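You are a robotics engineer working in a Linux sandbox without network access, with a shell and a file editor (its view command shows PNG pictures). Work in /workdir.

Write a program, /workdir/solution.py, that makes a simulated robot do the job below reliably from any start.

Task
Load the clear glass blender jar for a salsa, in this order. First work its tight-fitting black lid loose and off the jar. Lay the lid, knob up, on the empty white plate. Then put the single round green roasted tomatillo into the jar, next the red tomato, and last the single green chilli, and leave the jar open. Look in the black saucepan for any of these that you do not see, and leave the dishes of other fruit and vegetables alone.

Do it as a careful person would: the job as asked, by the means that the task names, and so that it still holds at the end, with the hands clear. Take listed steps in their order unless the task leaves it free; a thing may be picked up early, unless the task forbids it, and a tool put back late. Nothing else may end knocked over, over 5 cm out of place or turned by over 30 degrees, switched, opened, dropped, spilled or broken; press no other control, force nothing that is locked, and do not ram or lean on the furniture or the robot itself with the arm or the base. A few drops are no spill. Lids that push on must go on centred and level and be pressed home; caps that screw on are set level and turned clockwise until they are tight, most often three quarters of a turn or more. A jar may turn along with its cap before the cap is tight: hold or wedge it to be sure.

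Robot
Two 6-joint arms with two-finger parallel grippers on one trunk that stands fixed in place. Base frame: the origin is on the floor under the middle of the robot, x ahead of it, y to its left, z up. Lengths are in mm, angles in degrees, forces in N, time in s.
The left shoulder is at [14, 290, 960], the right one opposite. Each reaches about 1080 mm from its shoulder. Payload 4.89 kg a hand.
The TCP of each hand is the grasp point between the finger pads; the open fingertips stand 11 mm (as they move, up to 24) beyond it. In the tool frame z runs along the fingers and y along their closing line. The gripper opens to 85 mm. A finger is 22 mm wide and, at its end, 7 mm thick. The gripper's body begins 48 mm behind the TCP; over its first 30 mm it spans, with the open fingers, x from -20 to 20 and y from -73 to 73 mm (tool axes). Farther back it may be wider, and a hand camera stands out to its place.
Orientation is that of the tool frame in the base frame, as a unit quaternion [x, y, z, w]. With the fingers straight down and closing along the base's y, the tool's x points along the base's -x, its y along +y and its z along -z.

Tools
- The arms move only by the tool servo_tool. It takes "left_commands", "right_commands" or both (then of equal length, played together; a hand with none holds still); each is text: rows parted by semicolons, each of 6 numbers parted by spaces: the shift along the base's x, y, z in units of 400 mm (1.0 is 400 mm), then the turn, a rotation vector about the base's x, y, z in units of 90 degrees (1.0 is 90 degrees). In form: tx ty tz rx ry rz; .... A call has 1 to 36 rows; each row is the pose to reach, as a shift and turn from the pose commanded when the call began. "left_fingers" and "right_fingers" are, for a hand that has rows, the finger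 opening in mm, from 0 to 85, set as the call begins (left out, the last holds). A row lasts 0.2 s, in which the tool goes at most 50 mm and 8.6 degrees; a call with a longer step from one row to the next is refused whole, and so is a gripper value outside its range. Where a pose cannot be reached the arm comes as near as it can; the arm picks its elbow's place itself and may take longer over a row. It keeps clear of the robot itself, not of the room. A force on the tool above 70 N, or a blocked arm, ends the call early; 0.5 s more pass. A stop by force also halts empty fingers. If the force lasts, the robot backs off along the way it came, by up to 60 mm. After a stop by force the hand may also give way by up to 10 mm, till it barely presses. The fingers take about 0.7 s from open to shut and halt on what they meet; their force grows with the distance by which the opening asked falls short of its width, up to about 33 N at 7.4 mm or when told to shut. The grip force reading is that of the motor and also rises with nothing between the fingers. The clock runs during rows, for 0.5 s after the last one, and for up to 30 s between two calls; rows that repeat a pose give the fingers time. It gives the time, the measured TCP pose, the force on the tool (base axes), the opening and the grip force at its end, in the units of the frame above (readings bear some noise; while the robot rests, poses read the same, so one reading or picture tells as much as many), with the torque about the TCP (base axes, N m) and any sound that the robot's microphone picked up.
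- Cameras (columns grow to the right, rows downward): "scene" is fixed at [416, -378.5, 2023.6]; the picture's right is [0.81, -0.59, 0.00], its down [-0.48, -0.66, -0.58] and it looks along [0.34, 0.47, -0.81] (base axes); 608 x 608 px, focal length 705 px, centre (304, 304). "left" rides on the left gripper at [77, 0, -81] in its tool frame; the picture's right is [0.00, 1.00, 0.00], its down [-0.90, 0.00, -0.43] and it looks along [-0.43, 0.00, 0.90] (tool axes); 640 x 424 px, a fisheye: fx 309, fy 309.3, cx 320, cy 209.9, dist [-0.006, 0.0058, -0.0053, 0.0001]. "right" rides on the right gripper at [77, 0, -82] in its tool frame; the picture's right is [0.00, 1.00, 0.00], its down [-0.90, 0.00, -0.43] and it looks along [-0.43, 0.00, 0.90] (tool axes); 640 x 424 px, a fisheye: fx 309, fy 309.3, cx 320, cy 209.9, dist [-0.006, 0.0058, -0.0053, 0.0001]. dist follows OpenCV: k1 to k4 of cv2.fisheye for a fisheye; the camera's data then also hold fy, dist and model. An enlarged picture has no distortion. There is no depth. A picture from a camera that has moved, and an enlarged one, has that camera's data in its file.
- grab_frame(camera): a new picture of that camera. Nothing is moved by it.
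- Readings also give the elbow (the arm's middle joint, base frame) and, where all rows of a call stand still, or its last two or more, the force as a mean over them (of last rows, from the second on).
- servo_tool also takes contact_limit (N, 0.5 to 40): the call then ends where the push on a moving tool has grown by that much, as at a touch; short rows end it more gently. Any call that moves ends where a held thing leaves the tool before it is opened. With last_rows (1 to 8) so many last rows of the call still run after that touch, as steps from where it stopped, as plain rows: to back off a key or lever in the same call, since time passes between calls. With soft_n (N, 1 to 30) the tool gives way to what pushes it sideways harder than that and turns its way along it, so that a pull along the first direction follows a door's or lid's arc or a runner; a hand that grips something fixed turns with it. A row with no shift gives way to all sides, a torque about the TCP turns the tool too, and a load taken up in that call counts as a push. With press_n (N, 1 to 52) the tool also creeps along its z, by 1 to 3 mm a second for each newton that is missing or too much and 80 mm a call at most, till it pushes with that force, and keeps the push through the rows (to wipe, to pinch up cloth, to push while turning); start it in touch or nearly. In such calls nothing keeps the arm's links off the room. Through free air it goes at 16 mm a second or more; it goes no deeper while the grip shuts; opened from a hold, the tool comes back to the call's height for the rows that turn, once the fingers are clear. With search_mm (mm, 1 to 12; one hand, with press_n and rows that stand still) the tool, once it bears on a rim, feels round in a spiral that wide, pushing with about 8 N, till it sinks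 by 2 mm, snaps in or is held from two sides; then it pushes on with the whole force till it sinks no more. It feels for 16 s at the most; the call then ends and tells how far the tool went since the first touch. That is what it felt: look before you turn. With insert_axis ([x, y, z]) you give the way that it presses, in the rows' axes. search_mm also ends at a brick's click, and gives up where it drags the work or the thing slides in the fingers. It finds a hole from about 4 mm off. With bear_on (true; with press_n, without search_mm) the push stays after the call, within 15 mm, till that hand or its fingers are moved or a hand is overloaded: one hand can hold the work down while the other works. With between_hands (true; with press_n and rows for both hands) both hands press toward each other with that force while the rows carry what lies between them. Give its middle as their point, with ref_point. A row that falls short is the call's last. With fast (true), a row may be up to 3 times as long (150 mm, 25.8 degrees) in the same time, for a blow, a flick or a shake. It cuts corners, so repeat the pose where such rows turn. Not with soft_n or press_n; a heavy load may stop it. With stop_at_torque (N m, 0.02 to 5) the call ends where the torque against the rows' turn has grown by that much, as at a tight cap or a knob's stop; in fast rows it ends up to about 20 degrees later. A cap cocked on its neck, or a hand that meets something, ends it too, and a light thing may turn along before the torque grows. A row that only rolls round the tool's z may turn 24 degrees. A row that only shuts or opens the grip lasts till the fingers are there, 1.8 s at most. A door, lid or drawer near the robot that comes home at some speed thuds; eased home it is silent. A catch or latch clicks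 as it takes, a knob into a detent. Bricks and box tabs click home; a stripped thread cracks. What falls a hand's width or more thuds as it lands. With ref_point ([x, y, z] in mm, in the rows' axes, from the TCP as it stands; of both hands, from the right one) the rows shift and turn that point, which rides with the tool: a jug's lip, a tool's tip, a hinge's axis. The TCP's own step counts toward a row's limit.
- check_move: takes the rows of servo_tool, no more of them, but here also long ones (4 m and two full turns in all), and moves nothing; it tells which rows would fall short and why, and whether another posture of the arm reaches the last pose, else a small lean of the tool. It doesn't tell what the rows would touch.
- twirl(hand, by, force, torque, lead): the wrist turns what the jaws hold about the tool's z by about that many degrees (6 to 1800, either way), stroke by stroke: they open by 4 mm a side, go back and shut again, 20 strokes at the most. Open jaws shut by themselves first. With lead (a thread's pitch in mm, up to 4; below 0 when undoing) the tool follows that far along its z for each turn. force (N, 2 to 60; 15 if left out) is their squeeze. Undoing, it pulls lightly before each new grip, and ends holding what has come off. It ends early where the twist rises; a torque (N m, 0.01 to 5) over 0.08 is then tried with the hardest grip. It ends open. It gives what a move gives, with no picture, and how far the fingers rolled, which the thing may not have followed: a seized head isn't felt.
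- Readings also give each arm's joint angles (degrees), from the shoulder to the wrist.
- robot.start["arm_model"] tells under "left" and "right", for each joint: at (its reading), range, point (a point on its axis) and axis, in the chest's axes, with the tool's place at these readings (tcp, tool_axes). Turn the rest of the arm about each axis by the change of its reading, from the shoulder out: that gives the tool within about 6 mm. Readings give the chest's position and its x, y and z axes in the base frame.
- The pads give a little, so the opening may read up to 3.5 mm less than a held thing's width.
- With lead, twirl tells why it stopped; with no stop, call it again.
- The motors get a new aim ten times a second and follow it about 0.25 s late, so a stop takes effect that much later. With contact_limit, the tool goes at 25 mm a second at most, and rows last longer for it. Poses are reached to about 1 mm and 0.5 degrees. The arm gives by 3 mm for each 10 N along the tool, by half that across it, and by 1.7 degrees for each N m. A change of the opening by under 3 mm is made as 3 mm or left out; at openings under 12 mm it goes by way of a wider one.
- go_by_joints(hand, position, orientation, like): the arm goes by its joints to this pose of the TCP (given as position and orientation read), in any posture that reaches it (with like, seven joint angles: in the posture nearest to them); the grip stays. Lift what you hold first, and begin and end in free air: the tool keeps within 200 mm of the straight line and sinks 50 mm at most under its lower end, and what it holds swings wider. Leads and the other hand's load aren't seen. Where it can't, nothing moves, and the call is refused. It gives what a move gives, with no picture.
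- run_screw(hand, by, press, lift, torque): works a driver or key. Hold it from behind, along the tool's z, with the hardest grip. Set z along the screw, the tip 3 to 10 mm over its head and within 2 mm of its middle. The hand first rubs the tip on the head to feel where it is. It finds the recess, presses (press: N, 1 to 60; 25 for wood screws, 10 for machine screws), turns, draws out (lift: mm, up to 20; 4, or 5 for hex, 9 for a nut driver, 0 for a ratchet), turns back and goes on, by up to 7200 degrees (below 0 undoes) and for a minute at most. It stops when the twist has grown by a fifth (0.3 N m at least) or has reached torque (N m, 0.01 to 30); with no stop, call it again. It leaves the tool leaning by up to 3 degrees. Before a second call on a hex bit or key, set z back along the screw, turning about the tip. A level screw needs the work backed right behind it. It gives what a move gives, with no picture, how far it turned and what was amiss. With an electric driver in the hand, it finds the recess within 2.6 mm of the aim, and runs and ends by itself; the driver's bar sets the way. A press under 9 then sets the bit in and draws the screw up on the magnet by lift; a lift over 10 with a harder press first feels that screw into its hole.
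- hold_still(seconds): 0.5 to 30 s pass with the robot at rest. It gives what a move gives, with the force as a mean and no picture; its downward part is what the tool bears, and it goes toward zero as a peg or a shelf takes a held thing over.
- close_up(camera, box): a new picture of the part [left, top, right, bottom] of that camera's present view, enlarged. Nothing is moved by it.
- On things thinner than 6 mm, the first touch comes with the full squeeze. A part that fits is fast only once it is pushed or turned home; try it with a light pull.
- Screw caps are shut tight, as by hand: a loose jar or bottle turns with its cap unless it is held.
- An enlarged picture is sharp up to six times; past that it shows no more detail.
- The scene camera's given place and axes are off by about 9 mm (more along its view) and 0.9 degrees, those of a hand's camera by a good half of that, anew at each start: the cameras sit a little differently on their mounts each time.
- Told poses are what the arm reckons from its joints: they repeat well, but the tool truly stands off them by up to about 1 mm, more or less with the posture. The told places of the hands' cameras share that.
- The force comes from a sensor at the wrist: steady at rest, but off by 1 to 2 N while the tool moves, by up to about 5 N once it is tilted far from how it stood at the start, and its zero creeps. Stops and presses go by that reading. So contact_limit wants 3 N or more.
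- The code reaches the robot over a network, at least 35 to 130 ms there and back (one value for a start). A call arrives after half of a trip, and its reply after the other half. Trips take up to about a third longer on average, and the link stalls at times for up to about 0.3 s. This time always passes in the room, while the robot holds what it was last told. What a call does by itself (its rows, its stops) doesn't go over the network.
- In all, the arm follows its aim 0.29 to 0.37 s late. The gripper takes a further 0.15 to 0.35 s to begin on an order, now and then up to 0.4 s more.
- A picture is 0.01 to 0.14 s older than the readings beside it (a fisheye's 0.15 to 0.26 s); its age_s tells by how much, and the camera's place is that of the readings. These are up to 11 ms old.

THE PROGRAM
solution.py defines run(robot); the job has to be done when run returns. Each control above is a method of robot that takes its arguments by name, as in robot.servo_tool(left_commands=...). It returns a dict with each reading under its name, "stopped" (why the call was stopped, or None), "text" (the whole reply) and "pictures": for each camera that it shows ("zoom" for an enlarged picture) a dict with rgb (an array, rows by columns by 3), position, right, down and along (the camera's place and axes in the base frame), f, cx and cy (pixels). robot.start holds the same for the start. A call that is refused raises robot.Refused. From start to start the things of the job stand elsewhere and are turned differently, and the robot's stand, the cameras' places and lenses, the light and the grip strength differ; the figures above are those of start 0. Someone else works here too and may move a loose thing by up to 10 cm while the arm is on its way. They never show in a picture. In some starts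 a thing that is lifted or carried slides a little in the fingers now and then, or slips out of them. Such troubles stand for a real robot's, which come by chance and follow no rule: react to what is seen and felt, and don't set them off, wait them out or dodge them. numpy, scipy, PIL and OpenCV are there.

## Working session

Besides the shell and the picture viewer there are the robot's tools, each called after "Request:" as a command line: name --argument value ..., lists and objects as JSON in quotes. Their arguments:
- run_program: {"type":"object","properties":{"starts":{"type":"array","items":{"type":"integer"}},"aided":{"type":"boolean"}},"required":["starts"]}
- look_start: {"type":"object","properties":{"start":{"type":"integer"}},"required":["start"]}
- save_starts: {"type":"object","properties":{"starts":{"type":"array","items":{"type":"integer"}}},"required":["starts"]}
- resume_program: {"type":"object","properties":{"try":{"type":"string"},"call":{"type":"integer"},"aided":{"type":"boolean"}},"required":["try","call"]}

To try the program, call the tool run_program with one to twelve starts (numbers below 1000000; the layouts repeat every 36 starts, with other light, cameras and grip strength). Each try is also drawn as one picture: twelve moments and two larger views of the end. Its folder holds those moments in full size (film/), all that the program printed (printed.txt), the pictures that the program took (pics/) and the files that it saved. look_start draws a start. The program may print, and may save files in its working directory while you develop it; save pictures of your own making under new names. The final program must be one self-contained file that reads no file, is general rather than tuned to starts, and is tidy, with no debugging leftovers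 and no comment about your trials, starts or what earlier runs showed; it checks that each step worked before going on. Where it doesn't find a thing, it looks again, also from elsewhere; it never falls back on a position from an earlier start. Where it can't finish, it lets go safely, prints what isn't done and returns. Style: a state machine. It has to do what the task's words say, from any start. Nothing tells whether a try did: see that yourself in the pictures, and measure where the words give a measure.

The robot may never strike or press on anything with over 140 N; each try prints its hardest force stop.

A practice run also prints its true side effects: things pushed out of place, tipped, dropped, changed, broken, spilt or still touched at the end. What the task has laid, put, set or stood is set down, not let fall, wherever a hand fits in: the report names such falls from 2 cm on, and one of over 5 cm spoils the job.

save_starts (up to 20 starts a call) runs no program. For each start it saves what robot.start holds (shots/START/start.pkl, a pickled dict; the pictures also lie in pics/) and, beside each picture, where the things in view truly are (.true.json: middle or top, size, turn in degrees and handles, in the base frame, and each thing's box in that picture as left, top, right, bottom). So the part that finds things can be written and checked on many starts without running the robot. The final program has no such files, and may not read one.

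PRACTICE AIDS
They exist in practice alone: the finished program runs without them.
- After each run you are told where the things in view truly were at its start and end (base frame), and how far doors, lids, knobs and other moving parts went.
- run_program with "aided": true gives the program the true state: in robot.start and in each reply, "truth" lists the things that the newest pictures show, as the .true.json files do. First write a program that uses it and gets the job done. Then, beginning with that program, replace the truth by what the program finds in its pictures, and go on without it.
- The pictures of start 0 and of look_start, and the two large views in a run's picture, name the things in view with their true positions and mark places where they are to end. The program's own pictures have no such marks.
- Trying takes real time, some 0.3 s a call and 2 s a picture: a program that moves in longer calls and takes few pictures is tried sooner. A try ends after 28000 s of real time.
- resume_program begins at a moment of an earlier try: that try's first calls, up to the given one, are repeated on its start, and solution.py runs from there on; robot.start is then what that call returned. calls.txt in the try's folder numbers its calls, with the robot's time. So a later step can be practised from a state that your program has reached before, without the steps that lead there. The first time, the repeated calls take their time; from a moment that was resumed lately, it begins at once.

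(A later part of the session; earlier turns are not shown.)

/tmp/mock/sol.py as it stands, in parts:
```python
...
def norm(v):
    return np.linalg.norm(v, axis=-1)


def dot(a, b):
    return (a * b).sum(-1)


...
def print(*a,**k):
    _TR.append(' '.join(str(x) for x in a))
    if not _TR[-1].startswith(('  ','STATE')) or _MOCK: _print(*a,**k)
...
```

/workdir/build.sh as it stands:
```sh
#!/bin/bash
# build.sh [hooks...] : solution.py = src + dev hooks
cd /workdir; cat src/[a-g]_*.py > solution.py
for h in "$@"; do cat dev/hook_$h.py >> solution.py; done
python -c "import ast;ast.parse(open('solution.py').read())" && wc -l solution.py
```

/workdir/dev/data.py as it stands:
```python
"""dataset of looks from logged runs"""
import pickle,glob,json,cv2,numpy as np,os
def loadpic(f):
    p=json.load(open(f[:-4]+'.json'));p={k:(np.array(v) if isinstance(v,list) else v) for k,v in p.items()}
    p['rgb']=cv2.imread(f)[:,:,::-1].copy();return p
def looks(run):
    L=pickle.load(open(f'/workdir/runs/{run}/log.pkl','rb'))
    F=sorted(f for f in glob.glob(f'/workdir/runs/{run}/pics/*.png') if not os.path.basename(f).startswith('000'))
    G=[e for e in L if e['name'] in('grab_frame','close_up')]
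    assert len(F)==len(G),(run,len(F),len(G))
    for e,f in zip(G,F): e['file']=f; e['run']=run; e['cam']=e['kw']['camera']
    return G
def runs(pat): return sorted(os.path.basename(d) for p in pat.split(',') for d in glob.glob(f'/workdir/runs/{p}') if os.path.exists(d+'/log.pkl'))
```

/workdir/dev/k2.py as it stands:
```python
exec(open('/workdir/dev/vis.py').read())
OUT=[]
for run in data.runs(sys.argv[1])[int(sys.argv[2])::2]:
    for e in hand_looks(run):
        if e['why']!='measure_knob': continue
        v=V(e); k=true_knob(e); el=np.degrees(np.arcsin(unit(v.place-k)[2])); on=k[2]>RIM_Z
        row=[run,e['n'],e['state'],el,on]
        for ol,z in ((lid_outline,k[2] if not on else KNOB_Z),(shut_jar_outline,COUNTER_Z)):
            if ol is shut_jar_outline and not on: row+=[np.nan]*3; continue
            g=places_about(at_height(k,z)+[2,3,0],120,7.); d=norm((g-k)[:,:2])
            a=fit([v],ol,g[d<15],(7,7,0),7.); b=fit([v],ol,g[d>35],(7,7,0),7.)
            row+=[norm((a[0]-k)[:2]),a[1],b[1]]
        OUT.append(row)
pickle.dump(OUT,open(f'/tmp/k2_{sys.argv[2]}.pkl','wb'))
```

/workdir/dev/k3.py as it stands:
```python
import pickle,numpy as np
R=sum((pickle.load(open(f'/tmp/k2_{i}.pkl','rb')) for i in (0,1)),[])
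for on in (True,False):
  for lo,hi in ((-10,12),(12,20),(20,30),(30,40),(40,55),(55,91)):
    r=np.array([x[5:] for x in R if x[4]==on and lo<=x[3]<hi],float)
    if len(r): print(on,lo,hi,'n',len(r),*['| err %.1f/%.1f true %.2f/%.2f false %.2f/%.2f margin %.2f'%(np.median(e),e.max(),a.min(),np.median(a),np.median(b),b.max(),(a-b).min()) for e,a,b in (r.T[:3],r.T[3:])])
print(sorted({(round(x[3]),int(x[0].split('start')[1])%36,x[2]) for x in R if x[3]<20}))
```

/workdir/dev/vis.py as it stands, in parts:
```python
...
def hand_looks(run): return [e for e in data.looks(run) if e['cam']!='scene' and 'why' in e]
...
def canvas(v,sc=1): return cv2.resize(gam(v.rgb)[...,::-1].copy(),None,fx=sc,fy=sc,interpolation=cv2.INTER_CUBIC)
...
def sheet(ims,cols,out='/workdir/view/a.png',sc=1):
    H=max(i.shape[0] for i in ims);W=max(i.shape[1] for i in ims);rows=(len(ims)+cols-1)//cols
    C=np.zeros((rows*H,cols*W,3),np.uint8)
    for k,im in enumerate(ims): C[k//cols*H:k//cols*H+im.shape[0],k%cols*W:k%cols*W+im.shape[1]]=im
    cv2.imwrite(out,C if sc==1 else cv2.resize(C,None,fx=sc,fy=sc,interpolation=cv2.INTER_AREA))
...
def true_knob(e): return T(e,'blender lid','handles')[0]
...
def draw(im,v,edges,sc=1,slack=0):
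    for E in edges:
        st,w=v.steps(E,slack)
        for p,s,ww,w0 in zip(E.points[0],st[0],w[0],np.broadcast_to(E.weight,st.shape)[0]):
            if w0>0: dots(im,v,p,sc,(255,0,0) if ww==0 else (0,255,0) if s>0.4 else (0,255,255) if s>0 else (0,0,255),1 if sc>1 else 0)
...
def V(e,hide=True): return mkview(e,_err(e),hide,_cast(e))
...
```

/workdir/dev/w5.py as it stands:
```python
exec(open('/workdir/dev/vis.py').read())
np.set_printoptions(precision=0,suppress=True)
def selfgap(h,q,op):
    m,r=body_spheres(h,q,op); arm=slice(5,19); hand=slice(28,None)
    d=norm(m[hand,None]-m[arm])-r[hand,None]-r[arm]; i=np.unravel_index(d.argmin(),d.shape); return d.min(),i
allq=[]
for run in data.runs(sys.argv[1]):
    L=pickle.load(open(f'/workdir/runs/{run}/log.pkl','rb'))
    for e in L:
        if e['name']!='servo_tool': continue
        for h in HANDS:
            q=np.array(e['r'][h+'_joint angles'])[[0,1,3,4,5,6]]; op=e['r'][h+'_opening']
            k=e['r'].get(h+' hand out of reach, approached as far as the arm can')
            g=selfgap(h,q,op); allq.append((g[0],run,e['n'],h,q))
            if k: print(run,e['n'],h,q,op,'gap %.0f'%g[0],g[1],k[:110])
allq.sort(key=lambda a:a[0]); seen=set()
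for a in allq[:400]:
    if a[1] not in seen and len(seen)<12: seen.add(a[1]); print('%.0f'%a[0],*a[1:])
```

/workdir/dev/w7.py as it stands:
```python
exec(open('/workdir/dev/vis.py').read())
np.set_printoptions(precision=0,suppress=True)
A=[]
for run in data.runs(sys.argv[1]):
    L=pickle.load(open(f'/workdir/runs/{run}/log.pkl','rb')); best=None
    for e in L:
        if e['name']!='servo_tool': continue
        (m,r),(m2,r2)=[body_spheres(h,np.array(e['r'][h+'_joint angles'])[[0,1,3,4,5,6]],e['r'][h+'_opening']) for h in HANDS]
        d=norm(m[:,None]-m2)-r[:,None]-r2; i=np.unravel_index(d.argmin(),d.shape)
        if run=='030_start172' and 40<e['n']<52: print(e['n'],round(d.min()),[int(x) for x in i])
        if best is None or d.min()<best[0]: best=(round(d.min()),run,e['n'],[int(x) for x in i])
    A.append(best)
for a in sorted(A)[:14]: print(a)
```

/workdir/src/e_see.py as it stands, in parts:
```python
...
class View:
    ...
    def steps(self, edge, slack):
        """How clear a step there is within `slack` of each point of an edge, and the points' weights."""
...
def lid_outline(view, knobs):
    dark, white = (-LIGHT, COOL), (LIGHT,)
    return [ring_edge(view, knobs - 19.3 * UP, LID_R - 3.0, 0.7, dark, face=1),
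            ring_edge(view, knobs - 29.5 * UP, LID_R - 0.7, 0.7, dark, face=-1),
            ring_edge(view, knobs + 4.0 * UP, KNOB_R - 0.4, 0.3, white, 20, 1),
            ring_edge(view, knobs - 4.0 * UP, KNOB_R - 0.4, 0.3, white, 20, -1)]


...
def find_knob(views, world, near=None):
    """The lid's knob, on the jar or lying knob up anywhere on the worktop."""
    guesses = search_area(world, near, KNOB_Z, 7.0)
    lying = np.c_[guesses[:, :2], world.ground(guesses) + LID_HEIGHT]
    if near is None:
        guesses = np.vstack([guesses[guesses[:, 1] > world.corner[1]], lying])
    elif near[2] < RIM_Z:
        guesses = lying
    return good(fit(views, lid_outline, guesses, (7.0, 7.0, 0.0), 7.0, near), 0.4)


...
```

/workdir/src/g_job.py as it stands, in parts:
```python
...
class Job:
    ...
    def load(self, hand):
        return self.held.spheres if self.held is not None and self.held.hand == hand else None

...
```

Request:
run_program --starts '[209,216,222,232,242,244,229,215,212,213,214,219]' --aided true

```text
start 209: the program ran to its end; ended at 233 s after 157 calls; force stops 0; side effects: none; picture: runs/036_start209/film.png
truly, at the start (base frame, mm): blender jar middle [780.0, -39.0, 1017.0], turned 133.0 degrees; blender lid middle [797.0, -56.0, 1150.0], turned 133.0 degrees; enamel plate middle [802.0, 386.0, 911.0], turned 56.0 degrees; roasted tomatillo middle [889.0, -385.0, 964.0], turned -93.0 degrees; plum tomato middle [851.0, -305.0, 972.0], turned -95.0 degrees; jalapeno chilli middle [995.0, -4.0, 911.0], turned 138.0 degrees
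truly, at the end (base frame, mm): blender jar middle [781.0, -39.0, 1017.0], turned 133.0 degrees; blender lid middle [802.0, 384.0, 927.0], turned 143.0 degrees; enamel plate middle [802.0, 386.0, 911.0], turned 56.0 degrees; roasted tomatillo middle [779.0, -61.0, 938.0], turned -123.0 degrees; plum tomato middle [818.0, -55.0, 951.0], turned -81.0 degrees; jalapeno chilli middle [768.0, -48.0, 968.0], turned 79.0 degrees
truly, parts that move: blender rotor turns from 0 (shut) to 360 (open) degrees: -0 at the start, -0.3 to 16.1 on the way, 16 at the end; pot drawer slides from 0 (shut) to 350 (open) mm: 0 at the start, 0 to 0 on the way, 0 at the end; oven knob turns from 0 (shut) to 240 (open) degrees: 0 at the start, 0 to 0 on the way, 0 at the end; oven light button slides from 0 (shut) to 4 (open) mm: -0 at the start, -0 to -0 on the way, -0 at the end; pan drawer slides from 0 (shut) to 350 (open) mm: 0 at the start, 0 to 0 on the way, 0 at the end; front left burner knob turns from 0 (shut) to 160 (open) degrees: 0 at the start, 0 to 0 on the way, 0 at the end; back left burner knob turns from 0 (shut) to 160 (open) degrees: 0 at the start, 0 to 0 on the way, 0 at the end; centre burner knob turns from 0 (shut) to 160 (open) degrees: 0 at the start, 0 to 0 on the way, 0 at the end
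The jar is loaded and open.
END clock 233 calls 157 cpu 37 troubles 0

start 216: the program ran to its end; ended at 308 s after 225 calls; force stops 0; side effects: none; picture: runs/036_start216/film.png
truly, at the start (base frame, mm): blender jar middle [1046.0, 93.0, 1017.0], turned -13.0 degrees; blender lid middle [1022.0, 99.0, 1150.0], turned -13.0 degrees; enamel plate middle [849.0, 638.0, 911.0], turned 47.0 degrees; roasted tomatillo middle [939.0, -285.0, 964.0], turned -93.0 degrees; plum tomato middle [901.0, -205.0, 972.0], turned -95.0 degrees; jalapeno chilli middle [936.0, 270.0, 911.0], turned -8.0 degrees
truly, at the end (base frame, mm): blender jar middle [1040.0, 93.0, 1017.0], turned -17.0 degrees; blender lid middle [851.0, 636.0, 927.0], turned -117.0 degrees; enamel plate middle [849.0, 638.0, 911.0], turned 47.0 degrees; roasted tomatillo middle [995.0, 113.0, 936.0], turned 35.0 degrees; plum tomato middle [1029.0, 83.0, 947.0], turned -143.0 degrees; jalapeno chilli middle [1043.0, 123.0, 950.0], turned -18.0 degrees
truly, parts that move: hood fan switch slides from 0 (shut) to 35 (open) mm: 0 at the start, 0 to 0 on the way, 0 at the end; blender rotor turns from 0 (shut) to 360 (open) degrees: -0 at the start, -0.9 to 0.8 on the way, -0.9 at the end; pot drawer slides from 0 (shut) to 350 (open) mm: 0 at the start, 0 to 0 on the way, 0 at the end; oven knob turns from 0 (shut) to 240 (open) degrees: 0 at the start, 0 to 0 on the way, 0 at the end; oven light button slides from 0 (shut) to 4 (open) mm: -0 at the start, -0 to -0 on the way, -0 at the end; pan drawer slides from 0 (shut) to 350 (open) mm: 0 at the start, 0 to 0 on the way, 0 at the end; front left burner knob turns from 0 (shut) to 160 (open) degrees: 0 at the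 start, 0 to 0 on the way, 0 at the end; back left burner knob turns from 0 (shut) to 160 (open) degrees: 0 at the start, 0 to 0 on the way, 0 at the end
The jar is loaded and open.
END clock 308 calls 225 cpu 30 troubles 0

start 222: the program ran to its end; ended at 315 s after 223 calls; force stops 0; side effects: none; picture: runs/036_start222/film.png
truly, at the start (base frame, mm): blender jar middle [1003.0, 177.0, 1017.0], turned -12.0 degrees; blender lid middle [979.0, 182.0, 1150.0], turned -12.0 degrees; enamel plate middle [823.0, 550.0, 911.0], turned -70.0 degrees; roasted tomatillo middle [939.0, -285.0, 964.0], turned -93.0 degrees; plum tomato middle [901.0, -205.0, 972.0], turned -95.0 degrees; jalapeno chilli middle [959.0, 320.0, 911.0], turned -94.0 degrees
truly, at the end (base frame, mm): blender jar middle [995.0, 170.0, 1017.0], turned -16.0 degrees; blender lid middle [821.0, 546.0, 927.0], turned -33.0 degrees; enamel plate middle [823.0, 549.0, 911.0], turned -70.0 degrees; roasted tomatillo middle [977.0, 152.0, 935.0], turned 115.0 degrees; plum tomato middle [975.0, 197.0, 950.0], turned -19.0 degrees; jalapeno chilli middle [990.0, 154.0, 966.0], turned -137.0 degrees
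truly, parts that move: blender rotor turns from 0 (shut) to 360 (open) degrees: -0 at the start, -0.4 to 8.1 on the way, 8.1 at the end; pot drawer slides from 0 (shut) to 350 (open) mm: 0 at the start, 0 to 0 on the way, 0 at the end; oven knob turns from 0 (shut) to 240 (open) degrees: 0 at the start, 0 to 0 on the way, 0 at the end; oven light button slides from 0 (shut) to 4 (open) mm: -0 at the start, -0 to -0 on the way, -0 at the end; pan drawer slides from 0 (shut) to 350 (open) mm: 0 at the start, 0 to 0 on the way, 0 at the end; front left burner knob turns from 0 (shut) to 160 (open) degrees: 0 at the start, 0 to 0 on the way, 0 at the end; back left burner knob turns from 0 (shut) to 160 (open) degrees: 0 at the start, 0 to 0 on the way, 0 at the end; centre burner knob turns from 0 (shut) to 160 (open) degrees: 0 at the start, 0 to 0 on the way, 0 at the end
The jar is loaded and open.
END clock 314 calls 223 cpu 38 troubles 0

start 232: the program ran to its end; ended at 289 s after 209 calls; force stops 0; side effects: none; picture: runs/036_start232/film.png
truly, at the start (base frame, mm): blender jar middle [925.0, 25.0, 1017.0], turned 25.0 degrees; blender lid middle [903.0, 15.0, 1150.0], turned 25.0 degrees; enamel plate middle [873.0, 516.0, 911.0], turned -155.0 degrees; roasted tomatillo middle [889.0, -334.0, 964.0], turned -93.0 degrees; plum tomato middle [851.0, -255.0, 972.0], turned -95.0 degrees; jalapeno chilli middle [949.0, 227.0, 911.0], turned -174.0 degrees
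truly, at the end (base frame, mm): blender jar middle [917.0, 24.0, 1017.0], turned 22.0 degrees; blender lid middle [872.0, 516.0, 927.0], turned -103.0 degrees; enamel plate middle [873.0, 516.0, 911.0], turned -155.0 degrees; roasted tomatillo middle [889.0, -10.0, 938.0], turned 56.0 degrees; plum tomato middle [884.0, 33.0, 950.0], turned -143.0 degrees; jalapeno chilli middle [922.0, 23.0, 951.0], turned 87.0 degrees
truly, parts that move: blender rotor turns from 0 (shut) to 360 (open) degrees: -0 at the start, -0 to 0.3 on the way, 0.2 at the end; pot drawer slides from 0 (shut) to 350 (open) mm: 0 at the start, 0 to 0 on the way, 0 at the end; oven knob turns from 0 (shut) to 240 (open) degrees: 0 at the start, 0 to 0 on the way, 0 at the end; oven light button slides from 0 (shut) to 4 (open) mm: -0 at the start, -0 to -0 on the way, -0 at the end; pan drawer slides from 0 (shut) to 350 (open) mm: 0 at the start, 0 to 0 on the way, 0 at the end; front left burner knob turns from 0 (shut) to 160 (open) degrees: 0 at the start, 0 to 0 on the way, 0 at the end; back left burner knob turns from 0 (shut) to 160 (open) degrees: 0 at the start, 0 to 0 on the way, 0 at the end; centre burner knob turns from 0 (shut) to 160 (open) degrees: 0 at the start, 0 to 0 on the way, 0 at the end
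The jar is loaded and open.
END clock 289 calls 209 cpu 38 troubles 0

start 242: the program ran to its end; ended at 294 s after 209 calls; force stops 0; side effects: none; picture: runs/036_start242/film.png
truly, at the start (base frame, mm): blender jar middle [961.0, 145.0, 1017.0], turned 55.0 degrees; blender lid middle [947.0, 125.0, 1150.0], turned 55.0 degrees; enamel plate middle [865.0, 643.0, 911.0], turned 0.0 degrees; roasted tomatillo middle [939.0, -284.0, 964.0], turned -93.0 degrees; plum tomato middle [901.0, -205.0, 972.0], turned -95.0 degrees; jalapeno chilli middle [1034.0, 487.0, 911.0], turned -83.0 degrees
truly, at the end (base frame, mm): blender jar middle [959.0, 144.0, 1017.0], turned 53.0 degrees; blender lid middle [865.0, 641.0, 927.0], turned -108.0 degrees; enamel plate middle [865.0, 643.0, 911.0], turned 0.0 degrees; roasted tomatillo middle [924.0, 140.0, 935.0], turned -93.0 degrees; plum tomato middle [966.0, 120.0, 949.0], turned -96.0 degrees; jalapeno chilli middle [930.0, 114.0, 948.0], turned -83.0 degrees
truly, parts that move: hood fan switch slides from 0 (shut) to 35 (open) mm: 0 at the start, 0 to 0 on the way, 0 at the end; blender rotor turns from 0 (shut) to 360 (open) degrees: -0 at the start, -5.2 to 0.8 on the way, -5.2 at the end; pot drawer slides from 0 (shut) to 350 (open) mm: 0 at the start, 0 to 0 on the way, 0 at the end; oven knob turns from 0 (shut) to 240 (open) degrees: 0 at the start, 0 to 0 on the way, 0 at the end; pan drawer slides from 0 (shut) to 350 (open) mm: 0 at the start, 0 to 0 on the way, 0 at the end; oven light button slides from 0 (shut) to 4 (open) mm: -0 at the start, -0 to -0 on the way, -0 at the end; front left burner knob turns from 0 (shut) to 160 (open) degrees: 0 at the start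, 0 to 0 on the way, 0 at the end; back left burner knob turns from 0 (shut) to 160 (open) degrees: 0 at the start, 0 to 0 on the way, 0 at the end
The jar is loaded and open.
END clock 294 calls 209 cpu 31 troubles 0

start 244: the program ran to its end; ended at 270 s after 196 calls; force stops 0; side effects: none; picture: runs/036_start244/film.png
truly, at the start (base frame, mm): blender jar middle [881.0, -34.0, 1017.0], turned 54.0 degrees; blender lid middle [867.0, -53.0, 1150.0], turned 54.0 degrees; enamel plate middle [697.0, 401.0, 911.0], turned -166.0 degrees; roasted tomatillo middle [839.0, -435.0, 964.0], turned -93.0 degrees; plum tomato middle [800.0, -355.0, 972.0], turned -95.0 degrees; jalapeno chilli middle [961.0, 202.0, 911.0], turned 141.0 degrees
truly, at the end (base frame, mm): blender jar middle [883.0, -47.0, 1017.0], turned 50.0 degrees; blender lid middle [698.0, 401.0, 927.0], turned 134.0 degrees; enamel plate middle [697.0, 401.0, 911.0], turned -166.0 degrees; roasted tomatillo middle [843.0, -67.0, 935.0], turned 37.0 degrees; plum tomato middle [879.0, -47.0, 947.0], turned 153.0 degrees; jalapeno chilli middle [856.0, -89.0, 945.0], turned 172.0 degrees
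truly, parts that move: blender rotor turns from 0 (shut) to 360 (open) degrees: -0 at the start, -2 to -0 on the way, -2 at the end; pot drawer slides from 0 (shut) to 350 (open) mm: 0 at the start, 0 to 0 on the way, 0 at the end; oven knob turns from 0 (shut) to 240 (open) degrees: 0 at the start, 0 to 0 on the way, 0 at the end; pan drawer slides from 0 (shut) to 350 (open) mm: 0 at the start, 0 to 0 on the way, 0 at the end; front left burner knob turns from 0 (shut) to 160 (open) degrees: 0 at the start, 0 to 0 on the way, 0 at the end; back left burner knob turns from 0 (shut) to 160 (open) degrees: 0 at the start, 0 to 0 on the way, 0 at the end; centre burner knob turns from 0 (shut) to 160 (open) degrees: 0 at the start, 0 to 0 on the way, 0 at the end
The jar is loaded and open.
END clock 270 calls 196 cpu 38 troubles 0

start 229: the program ran to its end; ended at 266 s after 189 calls; force stops 0; side effects: none; picture: runs/036_start229/film.png
truly, at the start (base frame, mm): blender jar middle [881.0, 102.0, 1017.0], turned 40.0 degrees; blender lid middle [863.0, 87.0, 1150.0], turned 40.0 degrees; enamel plate middle [746.0, 662.0, 911.0], turned 178.0 degrees; roasted tomatillo middle [889.0, -284.0, 964.0], turned -93.0 degrees; plum tomato middle [851.0, -205.0, 972.0], turned -95.0 degrees; jalapeno chilli middle [919.0, 596.0, 911.0], turned 126.0 degrees
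truly, at the end (base frame, mm): blender jar middle [877.0, 93.0, 1017.0], turned 37.0 degrees; blender lid middle [745.0, 661.0, 927.0], turned 155.0 degrees; enamel plate middle [746.0, 662.0, 911.0], turned 178.0 degrees; roasted tomatillo middle [839.0, 63.0, 935.0], turned -43.0 degrees; plum tomato middle [867.0, 99.0, 948.0], turned 148.0 degrees; jalapeno chilli middle [853.0, 45.0, 953.0], turned -159.0 degrees; saucepan middle [903.0, -308.0, 1005.0], turned -52.0 degrees
truly, parts that move: blender rotor turns from 0 (shut) to 360 (open) degrees: -0 at the start, -3 to 0.4 on the way, -3 at the end; pot drawer slides from 0 (shut) to 350 (open) mm: 0 at the start, 0 to 0 on the way, 0 at the end; oven knob turns from 0 (shut) to 240 (open) degrees: 0 at the start, 0 to 0 on the way, 0 at the end; pan drawer slides from 0 (shut) to 350 (open) mm: 0 at the start, 0 to 0 on the way, 0 at the end; oven light button slides from 0 (shut) to 4 (open) mm: -0 at the start, -0 to -0 on the way, -0 at the end; front left burner knob turns from 0 (shut) to 160 (open) degrees: 0 at the start, 0 to 0 on the way, 0 at the end; back left burner knob turns from 0 (shut) to 160 (open) degrees: 0 at the start, 0 to 0 on the way, 0 at the end; centre burner knob turns from 0 (shut) to 160 (open) degrees: 0 at the start, 0 to 0 on the way, 0 at the end
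The jar is loaded and open.
END clock 266 calls 189 cpu 38 troubles 0

start 215: the program ran to its end; ended at 239 s after 163 calls; force stops 0; side effects: none; picture: runs/036_start215/film.png
truly, at the start (base frame, mm): blender jar middle [976.0, 81.0, 1017.0], turned -106.0 degrees; blender lid middle [983.0, 104.0, 1150.0], turned -106.0 degrees; enamel plate middle [878.0, 554.0, 911.0], turned 164.0 degrees; roasted tomatillo middle [939.0, -284.0, 964.0], turned -93.0 degrees; plum tomato middle [901.0, -205.0, 972.0], turned -95.0 degrees; jalapeno chilli middle [957.0, 304.0, 911.0], turned 87.0 degrees
truly, at the end (base frame, mm): blender jar middle [976.0, 81.0, 1017.0], turned -106.0 degrees; blender lid middle [878.0, 555.0, 927.0], turned -26.0 degrees; enamel plate middle [878.0, 554.0, 911.0], turned 164.0 degrees; roasted tomatillo middle [962.0, 83.0, 940.0], turned -91.0 degrees; plum tomato middle [996.0, 121.0, 947.0], turned 154.0 degrees; jalapeno chilli middle [987.0, 89.0, 964.0], turned -24.0 degrees
truly, parts that move: blender rotor turns from 0 (shut) to 360 (open) degrees: -0 at the start, -0.1 to 2.7 on the way, 2.7 at the end; oven knob turns from 0 (shut) to 240 (open) degrees: 0 at the start, 0 to 0 on the way, 0 at the end; oven light button slides from 0 (shut) to 4 (open) mm: -0 at the start, -0 to -0 on the way, -0 at the end; pot drawer slides from 0 (shut) to 350 (open) mm: 0 at the start, 0 to 0 on the way, 0 at the end; pan drawer slides from 0 (shut) to 350 (open) mm: 0 at the start, 0 to 0 on the way, 0 at the end; front left burner knob turns from 0 (shut) to 160 (open) degrees: 0 at the start, 0 to 0 on the way, 0 at the end; back left burner knob turns from 0 (shut) to 160 (open) degrees: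 0 at the start, 0 to 0 on the way, 0 at the end
The jar is loaded and open.
END clock 239 calls 163 cpu 27 troubles 0

start 212: the program ran to its end; ended at 262 s after 193 calls; force stops 0; side effects: none; picture: runs/036_start212/film.png
truly, at the start (base frame, mm): blender jar middle [784.0, 143.0, 1017.0], turned 25.0 degrees; blender lid middle [762.0, 133.0, 1150.0], turned 25.0 degrees; enamel plate middle [850.0, 639.0, 911.0], turned 132.0 degrees; roasted tomatillo middle [889.0, -334.0, 964.0], turned -93.0 degrees; plum tomato middle [851.0, -255.0, 972.0], turned -95.0 degrees; jalapeno chilli middle [943.0, 340.0, 911.0], turned -10.0 degrees
truly, at the end (base frame, mm): blender jar middle [786.0, 134.0, 1017.0], turned 20.0 degrees; blender lid middle [850.0, 640.0, 927.0], turned -33.0 degrees; enamel plate middle [850.0, 639.0, 911.0], turned 132.0 degrees; roasted tomatillo middle [768.0, 101.0, 935.0], turned 11.0 degrees; plum tomato middle [750.0, 142.0, 950.0], turned -134.0 degrees; jalapeno chilli middle [781.0, 117.0, 953.0], turned -14.0 degrees
truly, parts that move: blender rotor turns from 0 (shut) to 360 (open) degrees: -0 at the start, -0 to 0.7 on the way, 0.7 at the end; pot drawer slides from 0 (shut) to 350 (open) mm: 0 at the start, 0 to 0 on the way, 0 at the end; oven knob turns from 0 (shut) to 240 (open) degrees: 0 at the start, 0 to 0 on the way, 0 at the end; oven light button slides from 0 (shut) to 4 (open) mm: -0 at the start, -0 to -0 on the way, -0 at the end; pan drawer slides from 0 (shut) to 350 (open) mm: 0 at the start, 0 to 0 on the way, 0 at the end; front left burner knob turns from 0 (shut) to 160 (open) degrees: 0 at the start, 0 to 0 on the way, 0 at the end; back left burner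 knob turns from 0 (shut) to 160 (open) degrees: 0 at the start, 0 to 0 on the way, 0 at the end; centre burner knob turns from 0 (shut) to 160 (open) degrees: 0 at the start, 0 to 0 on the way, 0 at the end
The jar is loaded and open.
END clock 262 calls 193 cpu 41 troubles 0

start 213: the program ran to its end; ended at 233 s after 159 calls; force stops 0; side effects: none; picture: runs/036_start213/film.png
truly, at the start (base frame, mm): blender jar middle [855.0, 73.0, 1017.0], turned 142.0 degrees; blender lid middle [874.0, 59.0, 1150.0], turned 142.0 degrees; enamel plate middle [856.0, 715.0, 911.0], turned -31.0 degrees; roasted tomatillo middle [939.0, -285.0, 964.0], turned -93.0 degrees; plum tomato middle [901.0, -205.0, 972.0], turned -95.0 degrees; jalapeno chilli middle [1000.0, 293.0, 911.0], turned -18.0 degrees
truly, at the end (base frame, mm): blender jar middle [855.0, 74.0, 1017.0], turned 142.0 degrees; blender lid middle [860.0, 715.0, 927.0], turned -178.0 degrees; enamel plate middle [856.0, 715.0, 911.0], turned -31.0 degrees; roasted tomatillo middle [864.0, 36.0, 936.0], turned -12.0 degrees; plum tomato middle [888.0, 76.0, 948.0], turned 143.0 degrees; jalapeno chilli middle [839.0, 60.0, 958.0], turned -151.0 degrees
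truly, parts that move: hood fan switch slides from 0 (shut) to 35 (open) mm: 0 at the start, 0 to 0 on the way, 0 at the end; blender rotor turns from 0 (shut) to 360 (open) degrees: -0 at the start, -0 to 3.2 on the way, 3.2 at the end; pot drawer slides from 0 (shut) to 350 (open) mm: 0 at the start, 0 to 0 on the way, 0 at the end; oven knob turns from 0 (shut) to 240 (open) degrees: 0 at the start, 0 to 0 on the way, 0 at the end; oven light button slides from 0 (shut) to 4 (open) mm: -0 at the start, -0 to -0 on the way, -0 at the end; pan drawer slides from 0 (shut) to 350 (open) mm: 0 at the start, 0 to 0 on the way, 0 at the end; front left burner knob turns from 0 (shut) to 160 (open) degrees: 0 at the start, 0 to 0 on the way, 0 at the end; back left burner knob turns from 0 (shut) to 160 (open) degrees: 0 at the start, 0 to 0 on the way, 0 at the end
The jar is loaded and open.
END clock 233 calls 159 cpu 30 troubles 0

start 214: the program ran to its end; ended at 287 s after 198 calls; force stops 0; side effects: none; picture: runs/036_start214/film.png
truly, at the start (base frame, mm): blender jar middle [909.0, 74.0, 1017.0], turned 7.0 degrees; blender lid middle [885.0, 72.0, 1150.0], turned 7.0 degrees; enamel plate middle [809.0, 434.0, 911.0], turned 173.0 degrees; roasted tomatillo middle [939.0, -285.0, 964.0], turned -93.0 degrees; plum tomato middle [901.0, -205.0, 972.0], turned -95.0 degrees; jalapeno chilli middle [1082.0, 232.0, 911.0], turned 152.0 degrees
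truly, at the end (base frame, mm): blender jar middle [910.0, 77.0, 1017.0], turned 7.0 degrees; blender lid middle [808.0, 434.0, 927.0], turned -98.0 degrees; enamel plate middle [809.0, 434.0, 911.0], turned 173.0 degrees; roasted tomatillo middle [892.0, 98.0, 935.0], turned 29.0 degrees; plum tomato middle [897.0, 55.0, 947.0], turned -149.0 degrees; jalapeno chilli middle [860.0, 93.0, 944.0], turned -133.0 degrees
truly, parts that move: blender rotor turns from 0 (shut) to 360 (open) degrees: -0 at the start, -0.9 to 0.5 on the way, -0.9 at the end; pot drawer slides from 0 (shut) to 350 (open) mm: 0 at the start, 0 to 0 on the way, 0 at the end; oven knob turns from 0 (shut) to 240 (open) degrees: 0 at the start, 0 to 0 on the way, 0 at the end; oven light button slides from 0 (shut) to 4 (open) mm: -0 at the start, -0 to -0 on the way, -0 at the end; front left burner knob turns from 0 (shut) to 160 (open) degrees: 0 at the start, 0 to 0 on the way, 0 at the end; pan drawer slides from 0 (shut) to 350 (open) mm: 0 at the start, 0 to 0 on the way, 0 at the end; back left burner knob turns from 0 (shut) to 160 (open) degrees: 0 at the start, 0 to 0 on the way, 0 at the end; centre burner knob turns from 0 (shut) to 160 (open) degrees: 0 at the start, 0 to 0 on the way, 0 at the end
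The jar is loaded and open.
END clock 287 calls 198 cpu 33 troubles 0

start 219: the program ran to its end; ended at 319 s after 214 calls; force stops 0; side effects: none; picture: runs/036_start219/film.png
truly, at the start (base frame, mm): blender jar middle [914.0, 178.0, 1017.0], turned -93.0 degrees; blender lid middle [915.0, 202.0, 1150.0], turned -93.0 degrees; enamel plate middle [868.0, 440.0, 911.0], turned 152.0 degrees; roasted tomatillo middle [939.0, -285.0, 964.0], turned -93.0 degrees; plum tomato middle [901.0, -205.0, 972.0], turned -95.0 degrees; jalapeno chilli middle [1088.0, 172.0, 911.0], turned -29.0 degrees
truly, at the end (base frame, mm): blender jar middle [913.0, 178.0, 1017.0], turned -94.0 degrees; blender lid middle [867.0, 441.0, 927.0], turned -113.0 degrees; enamel plate middle [868.0, 440.0, 911.0], turned 152.0 degrees; roasted tomatillo middle [939.0, 196.0, 936.0], turned -36.0 degrees; plum tomato middle [896.0, 210.0, 952.0], turned -115.0 degrees; jalapeno chilli middle [939.0, 214.0, 959.0], turned -59.0 degrees
truly, parts that move: hood fan switch slides from 0 (shut) to 35 (open) mm: 0 at the start, 0 to 0 on the way, 0 at the end; blender rotor turns from 0 (shut) to 360 (open) degrees: -0 at the start, -0.4 to 3.3 on the way, 2.7 at the end; pot drawer slides from 0 (shut) to 350 (open) mm: 0 at the start, 0 to 0 on the way, 0 at the end; pan drawer slides from 0 (shut) to 350 (open) mm: 0 at the start, 0 to 0 on the way, 0 at the end; oven knob turns from 0 (shut) to 240 (open) degrees: 0 at the start, 0 to 0 on the way, 0 at the end; oven light button slides from 0 (shut) to 4 (open) mm: -0 at the start, -0 to -0 on the way, -0 at the end; front left burner knob turns from 0 (shut) to 160 (open) degrees: 0 at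 the start, 0 to 0 on the way, 0 at the end
The jar is loaded and open.
END clock 319 calls 214 cpu 37 troubles 0
```

```bash
cd /workdir && (python dev/k2.py '036*' 0 & python dev/k2.py '036*' 1; wait); python dev/k3.py | cut -c1-90; cat > dev/audit.py <<'E'
import sys,re,glob,collections,numpy as np
S=collections.defaultdict(list); odd=[]
for f in sorted(f for p in sys.argv[1].split(',') for f in glob.glob(f'/workdir/runs/{p}/trace.txt')):
    run=f.split('/')[-2].replace('start',''); st=''
    for l in open(f):
        if l.startswith('STATE'): st=l.split()[1]
        elif l.startswith('  SEE'):
            w=l.split(); name=w[1]+(' '+w[2] if w[1] in('find_item','is_in_jar') else '')
            if 'None' in l or 'BIG' in l or 'False' in l: odd.append((run,st,l.strip()[4:90])); 
            m=re.search(r'((?: +-?\d\.\d+)+) (?:err (-?\d+))?',l[l.rfind(']')+1:] if ']' in l else l[l.index(name.split()[0])+len(name)+7:])
            if m and 'None' not in l: S[name,st if st in('survey','check') else 'near'].append((float(m.group(1).split()[-1]),abs(int(m.group(2) or 0)),run))
        elif l.startswith(('SHORT','Could','Not done','While')): odd.append((run,st,l.strip()[:110]))
        elif l.startswith('  #') and 'rows' in l:
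            F=re.search(r'F \[(.*?)\]',l); F=np.linalg.norm([float(x) for x in F.group(1).split(',')])
            if 'row ' in l and st not in('lay_lid','set_down'): odd.append((run,st,l.strip()[:150]))
            S['force',st].append((-F,0,run))
            t=re.search(r'jar \[.*?\] y\S+ t(\d+)',l)
            if t and int(t.group(1))>1: odd.append((run,st,'tilt '+t.group(1)))
for k,v in sorted(S.items()):
    a=min(v); b=max(v,key=lambda x:x[1]); print('%-22s %-10s n%4d min %.2f (%s) med %.2f  err max %d (%s)'%(*k,len(v),a[0],a[2],np.median([x[0] for x in v]),b[1],b[2]))
for o in odd: print(*o)
E
python dev/audit.py '034*,035_start20[0-8],035_start21*,036*'; python dev/w5.py '035*,036*' | head -3; python dev/w7.py '035*,036*' | head -3
```

```text
True 20 30 n 28 | err 1.4/2.8 true 0.44/0.64 false 0.28/0.38 margin 0.16 | err 1.3/3.8 tru
True 30 40 n 3 | err 1.5/2.0 true 0.74/0.75 false 0.28/0.34 margin 0.40 | err 1.5/2.4 true
True 40 55 n 4 | err 1.4/1.5 true 0.71/0.73 false 0.22/0.30 margin 0.45 | err 1.2/2.0 true
True 55 91 n 3 | err 0.8/1.2 true 0.68/0.81 false 0.22/0.29 margin 0.39 | err 0.8/0.8 true
False 20 30 n 1 | err 1.1/1.1 true 0.61/0.61 false 0.28/0.28 margin 0.33 | err nan/nan tru
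False 30 40 n 6 | err 1.0/2.7 true 0.64/0.69 false 0.18/0.20 margin 0.46 | err nan/nan tru
False 40 55 n 2 | err 1.5/2.0 true 0.66/0.70 false 0.15/0.16 margin 0.51 | err nan/nan tru
False 55 91 n 3 | err 2.1/2.5 true 0.60/0.67 false 0.19/0.21 margin 0.41 | err nan/nan tru
[]
find_aim_error         near       n  70 min 0.84 (034_157) med 0.91  err max 0 (034_121)
find_corner            near       n  35 min 0.53 (034_172) med 0.63  err max 0 (034_121)
find_handle            near       n  35 min 0.48 (035_210) med 0.70  err max 2 (034_121)
find_handle            survey     n  68 min 0.39 (035_208) med 0.62  err max 3 (034_157)
find_item chilli       near       n  44 min 0.50 (035_207) med 0.72  err max 12 (035_200)
find_item chilli       survey     n  35 min 0.56 (036_213) med 0.65  err max 12 (035_200)
find_item tomatillo    near       n  35 min 0.47 (036_232) med 0.55  err max 3 (034_157)
find_item tomatillo    survey     n  35 min 0.45 (034_141) med 0.53  err max 5 (034_172)
find_item tomato       near       n  39 min 0.56 (034_141) med 0.64  err max 6 (036_244)
find_item tomato       survey     n  35 min 0.51 (034_132) med 0.58  err max 5 (035_203)
find_jar               near       n 305 min 0.30 (036_244) med 0.50  err max 9 (034_121)
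find_jar               survey     n  35 min 0.34 (034_171) med 0.51  err max 5 (034_171)
find_knob              near       n 152 min 0.44 (036_232) med 0.71  err max 4 (034_193)
find_knob              survey     n  70 min 0.53 (035_210) med 0.69  err max 5 (034_177)
find_mount_error       near       n 140 min 0.66 (035_206) med 0.74  err max 0 (034_121)
find_pan               near       n  73 min 0.53 (036_213) med 0.69  err max 5 (035_204)
find_pan               survey     n  70 min 0.68 (036_209) med 0.74  err max 6 (034_172)
find_plate             near       n  36 min 0.45 (035_204) med 0.53  err max 8 (034_132)
find_plate             survey     n  70 min 0.53 (034_171) med 0.71  err max 5 (034_172)
force                  calibrate  n 210 min -6.69 (034_157) med -1.41  err max 0 (034_121)
force                  deliver    n 463 min -7.01 (036_242) med -1.68  err max 0 (034_121)
force                  lay_lid    n 214 min -7.21 (036_244) med -1.36  err max 0 (034_121)
force                  peek       n 179 min -5.71 (034_157) med -1.47  err max 0 (034_121)
force                  pick       n 716 min -5.07 (034_171) med -1.07  err max 0 (034_121)
force                  pull_lid   n 414 min -7.54 (036_242) med -1.86  err max 0 (034_121)
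force                  set_down   n  35 min -3.09 (036_219) med -1.53  err max 0 (034_161)
force                  slide_jar  n 107 min -10.11 (035_202) med -1.33  err max 0 (034_161)
force                  survey     n 282 min -3.83 (034_157) med -1.12  err max 0 (034_121)
force                  turn_back  n 210 min -5.93 (034_132) med -1.60  err max 0 (034_121)
force                  turn_jar   n 211 min -7.75 (034_132) med -1.76  err max 0 (034_121)
035_210 pick #158 214.7 l rows1 {'left_fingers': 29.0} [978.3, 92.2, 931.6] F [-0.8, -0.2, 1.2] op 29.5 0.0 in row 1 (left hand): the held thing left the tool; the
30 035_start206 45 left [ 26.  49.  36. 126. 139.  42.]
31 036_start232 36 left [ 35.  45.  32. 118. 138.  40.]
32 036_start222 36 left [ 23.  48.  28. 117. 138.  39.]
(17, '036_start244', 64, [19, 22])
(18, '035_start208', 64, [19, 22])
(26, '035_start207', 120, [70, 72])
```

```bash
cd /workdir && grep -n -B12 -A12 "#158 " runs/035_start210/trace.txt | cut -c1-210; cat > dev/k1.py <<'E'
exec(open('/workdir/dev/vis.py').read())
R=sum((pickle.load(open(f'/tmp/k2_{i}.pkl','rb')) for i in (0,1)),[])
R.sort(key=lambda x:x[6]); ims=[]
for x in R[:6]: print(x[:4],np.round(x[5:],2))
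for x in R[:4]:
    e=[e for e in hand_looks(x[0]) if e['n']==x[1]][0]; v=V(e); k=true_knob(e)
    im=canvas(v); draw(im,v,lid_outline(v,k[None]),1,1.75); ims.append(im)
    print([(round(float(dot(*v.steps(E,1.75))[0]),2),round(float(v.steps(E,1.75)[1].sum()),2)) for E in lid_outline(v,k[None])])
sheet(ims,2)
E
python dev/k1.py
```

```text
140-STATE peek t=190
141-  #147 195.0 r rows19 {'right_fingers': 85.0} [499.7, -449.9, 1340.0] F [0.6, 1.7, 1.6] op 85.1 0.0  
142-  #149 199.5 l rows18 {'left_fingers': 85.0} [730.7, 75.1, 1184.0] F [0.1, 0.7, -0.3] op 85.1 0.1  
143-  #150 grab_frame left
144-  SEE find_jar  [784.3 113.9 900. ]  0.54 err 1
145-  SEE is_in_jar tomato True  
146-STATE pick t=200
147-  #152 207.2 l rows16 {'left_fingers': 56.0} [958.9, 149.5, 1000.5] F [-0.8, 0.1, 1.4] op 56.3 0.1  
148-  #153 grab_frame left
149-  SEE find_item chilli [980.1  86.2 912. ] yaw 71 0.69 err 7
150-  #155 208.5 l rows2  [963.5, 139.2, 989.9] F [-0.6, -0.2, 1.5] op 56.3 0.0  
151-  #157 212.5 l rows4 {'contact_limit': 6.0} [977.9, 92.8, 931.8] F [-1.2, 0.2, 1.6] op 56.3 0.2  
152:  #158 214.7 l rows1 {'left_fingers': 29.0} [978.3, 92.2, 931.6] F [-0.8, -0.2, 1.2] op 29.5 0.0 in row 1 (left hand): the held thing left the tool; the commanded p  | chilli [982, 78, 911] y-92 t6
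153-  #159 215.6 l rows1 {'left_fingers': 29.0} [978.3, 92.2, 931.8] F [-0.8, -0.1, 1.4] op 29.2 0.0  
154-  #160 217.5 l rows1 {'left_fingers': 20.3} [978.3, 92.3, 931.9] F [-1.1, 0.0, 1.3] op 27.2 14.6  
155-  #162 219.3 l rows5  [960.7, 147.8, 1000.1] F [-0.6, -0.4, 0.8] op 27.2 15.1   | chilli [965, 133, 979] y-90 t6
156-STATE deliver t=219
157-  #164 224.3 l rows16  [787.0, 109.6, 1202.7] F [-0.2, 0.0, 0.2] op 23.6 6.6   | chilli [790, 114, 1176] y-52 t36
158-  #165 grab_frame left
159-  #166 grab_frame right
160-  SEE find_jar  [784.1 116.4 900. ]  0.52 err 2
161-  #168 226.1 l rows3  [788.1, 112.2, 1186.5] F [-0.6, 0.0, 0.3] op 23.6 6.6   | chilli [791, 117, 1160] y-52 t37
162-  #170 230.5 l rows4 {'contact_limit': 6.0} [787.3, 111.7, 1100.2] F [-0.3, -0.1, 0.7] op 23.6 7.1   | chilli [790, 116, 1074] y-52 t37
163-  #171 232.0 l rows1 {'left_fingers': 41.2} [787.2, 111.7, 1100.3] F [-0.5, -0.1, 0.8] op 41.6 0.1  thud | tomatillo [767, 97, 939] y-12 t91 chilli [752, 135, 959] y129 t113
164-  #173 233.9 l rows6  [787.7, 112.7, 1202.2] F [-0.1, -0.1, 0.3] op 41.6 0.0  
['036_start232', 48, 'turn_jar', np.float64(24.026194066473774)] [1.31 0.44 0.28 0.77 0.36 0.23]
['036_start214', 48, 'turn_jar', np.float64(26.791478623546237)] [2.34 0.51 0.26 2.93 0.46 0.24]
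['036_start229', 37, 'turn_jar', np.float64(27.33903229639472)] [1.93 0.54 0.33 0.68 0.43 0.22]
['036_start216', 62, 'turn_jar', np.float64(23.374164021273778)] [0.19 0.56 0.36 0.41 0.56 0.25]
['036_start244', 37, 'turn_jar', np.float64(23.85192704294952)] [2.85 0.59 0.3  3.06 0.5  0.35]
['036_start209', 70, 'lay_lid', np.float64(67.32209590738033)] [2.12 0.6  0.19  nan  nan  nan]
[(0.08, 0.41), (0.16, 0.28), (0.16, 0.17), (0.11, 0.14)]
[(0.16, 0.44), (0.19, 0.26), (0.12, 0.17), (0.1, 0.14)]
[(0.21, 0.45), (0.2, 0.25), (0.09, 0.17), (0.11, 0.14)]
[(0.33, 0.41), (0.18, 0.28), (0.04, 0.17), (0.12, 0.14)]
```

View /workdir/view/a.png

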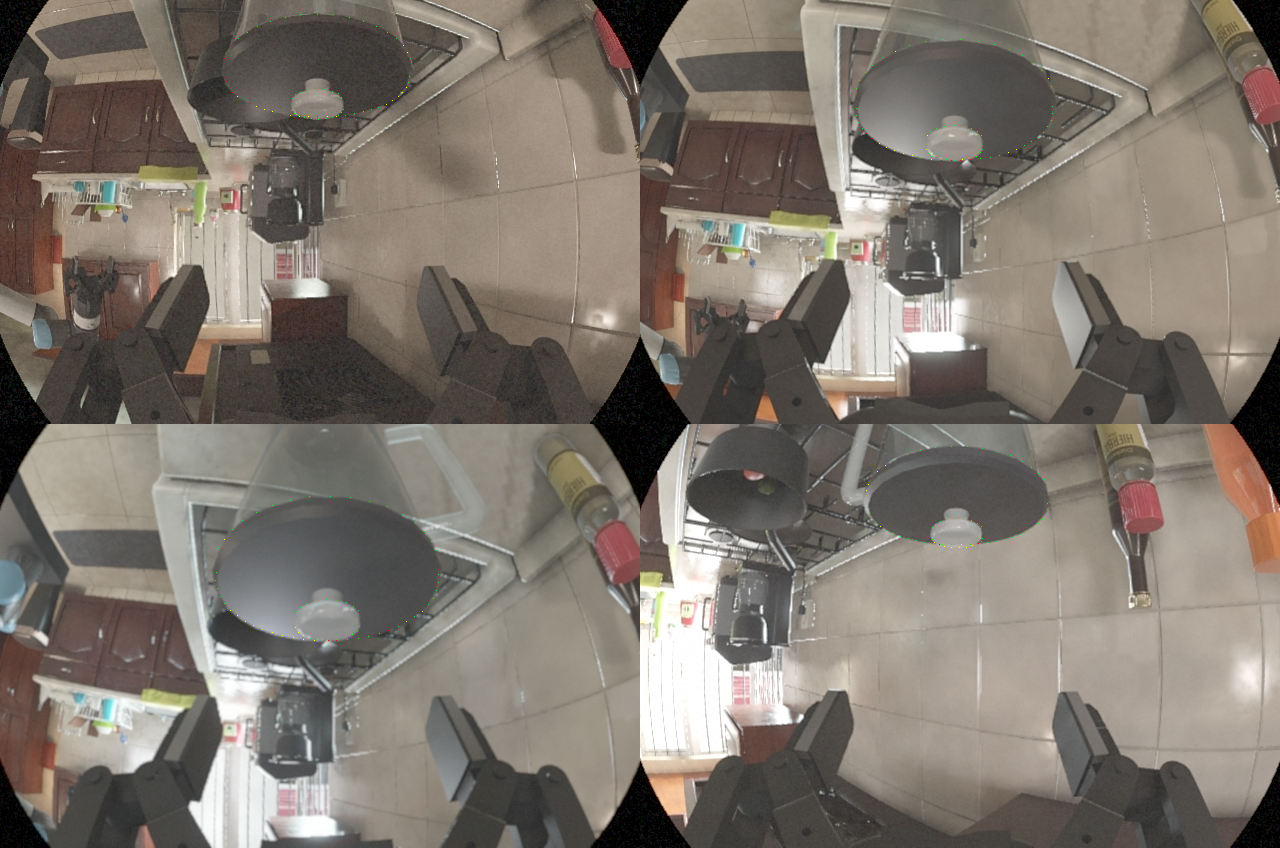

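```bash
cd /workdir && sed -i 's/(7.0, 7.0, 0.0), 7.0, near), 0.4)/(7.0, 7.0, 0.0), 7.0, near), 0.35)/' src/e_see.py && grep -n "near), 0.35" src/e_see.py && ./build.sh log && cp -r src src_bak_036
```

```text
332:    return good(fit(views, lid_outline, guesses, (7.0, 7.0, 0.0), 7.0, near), 0.35)
2061 solution.py
```

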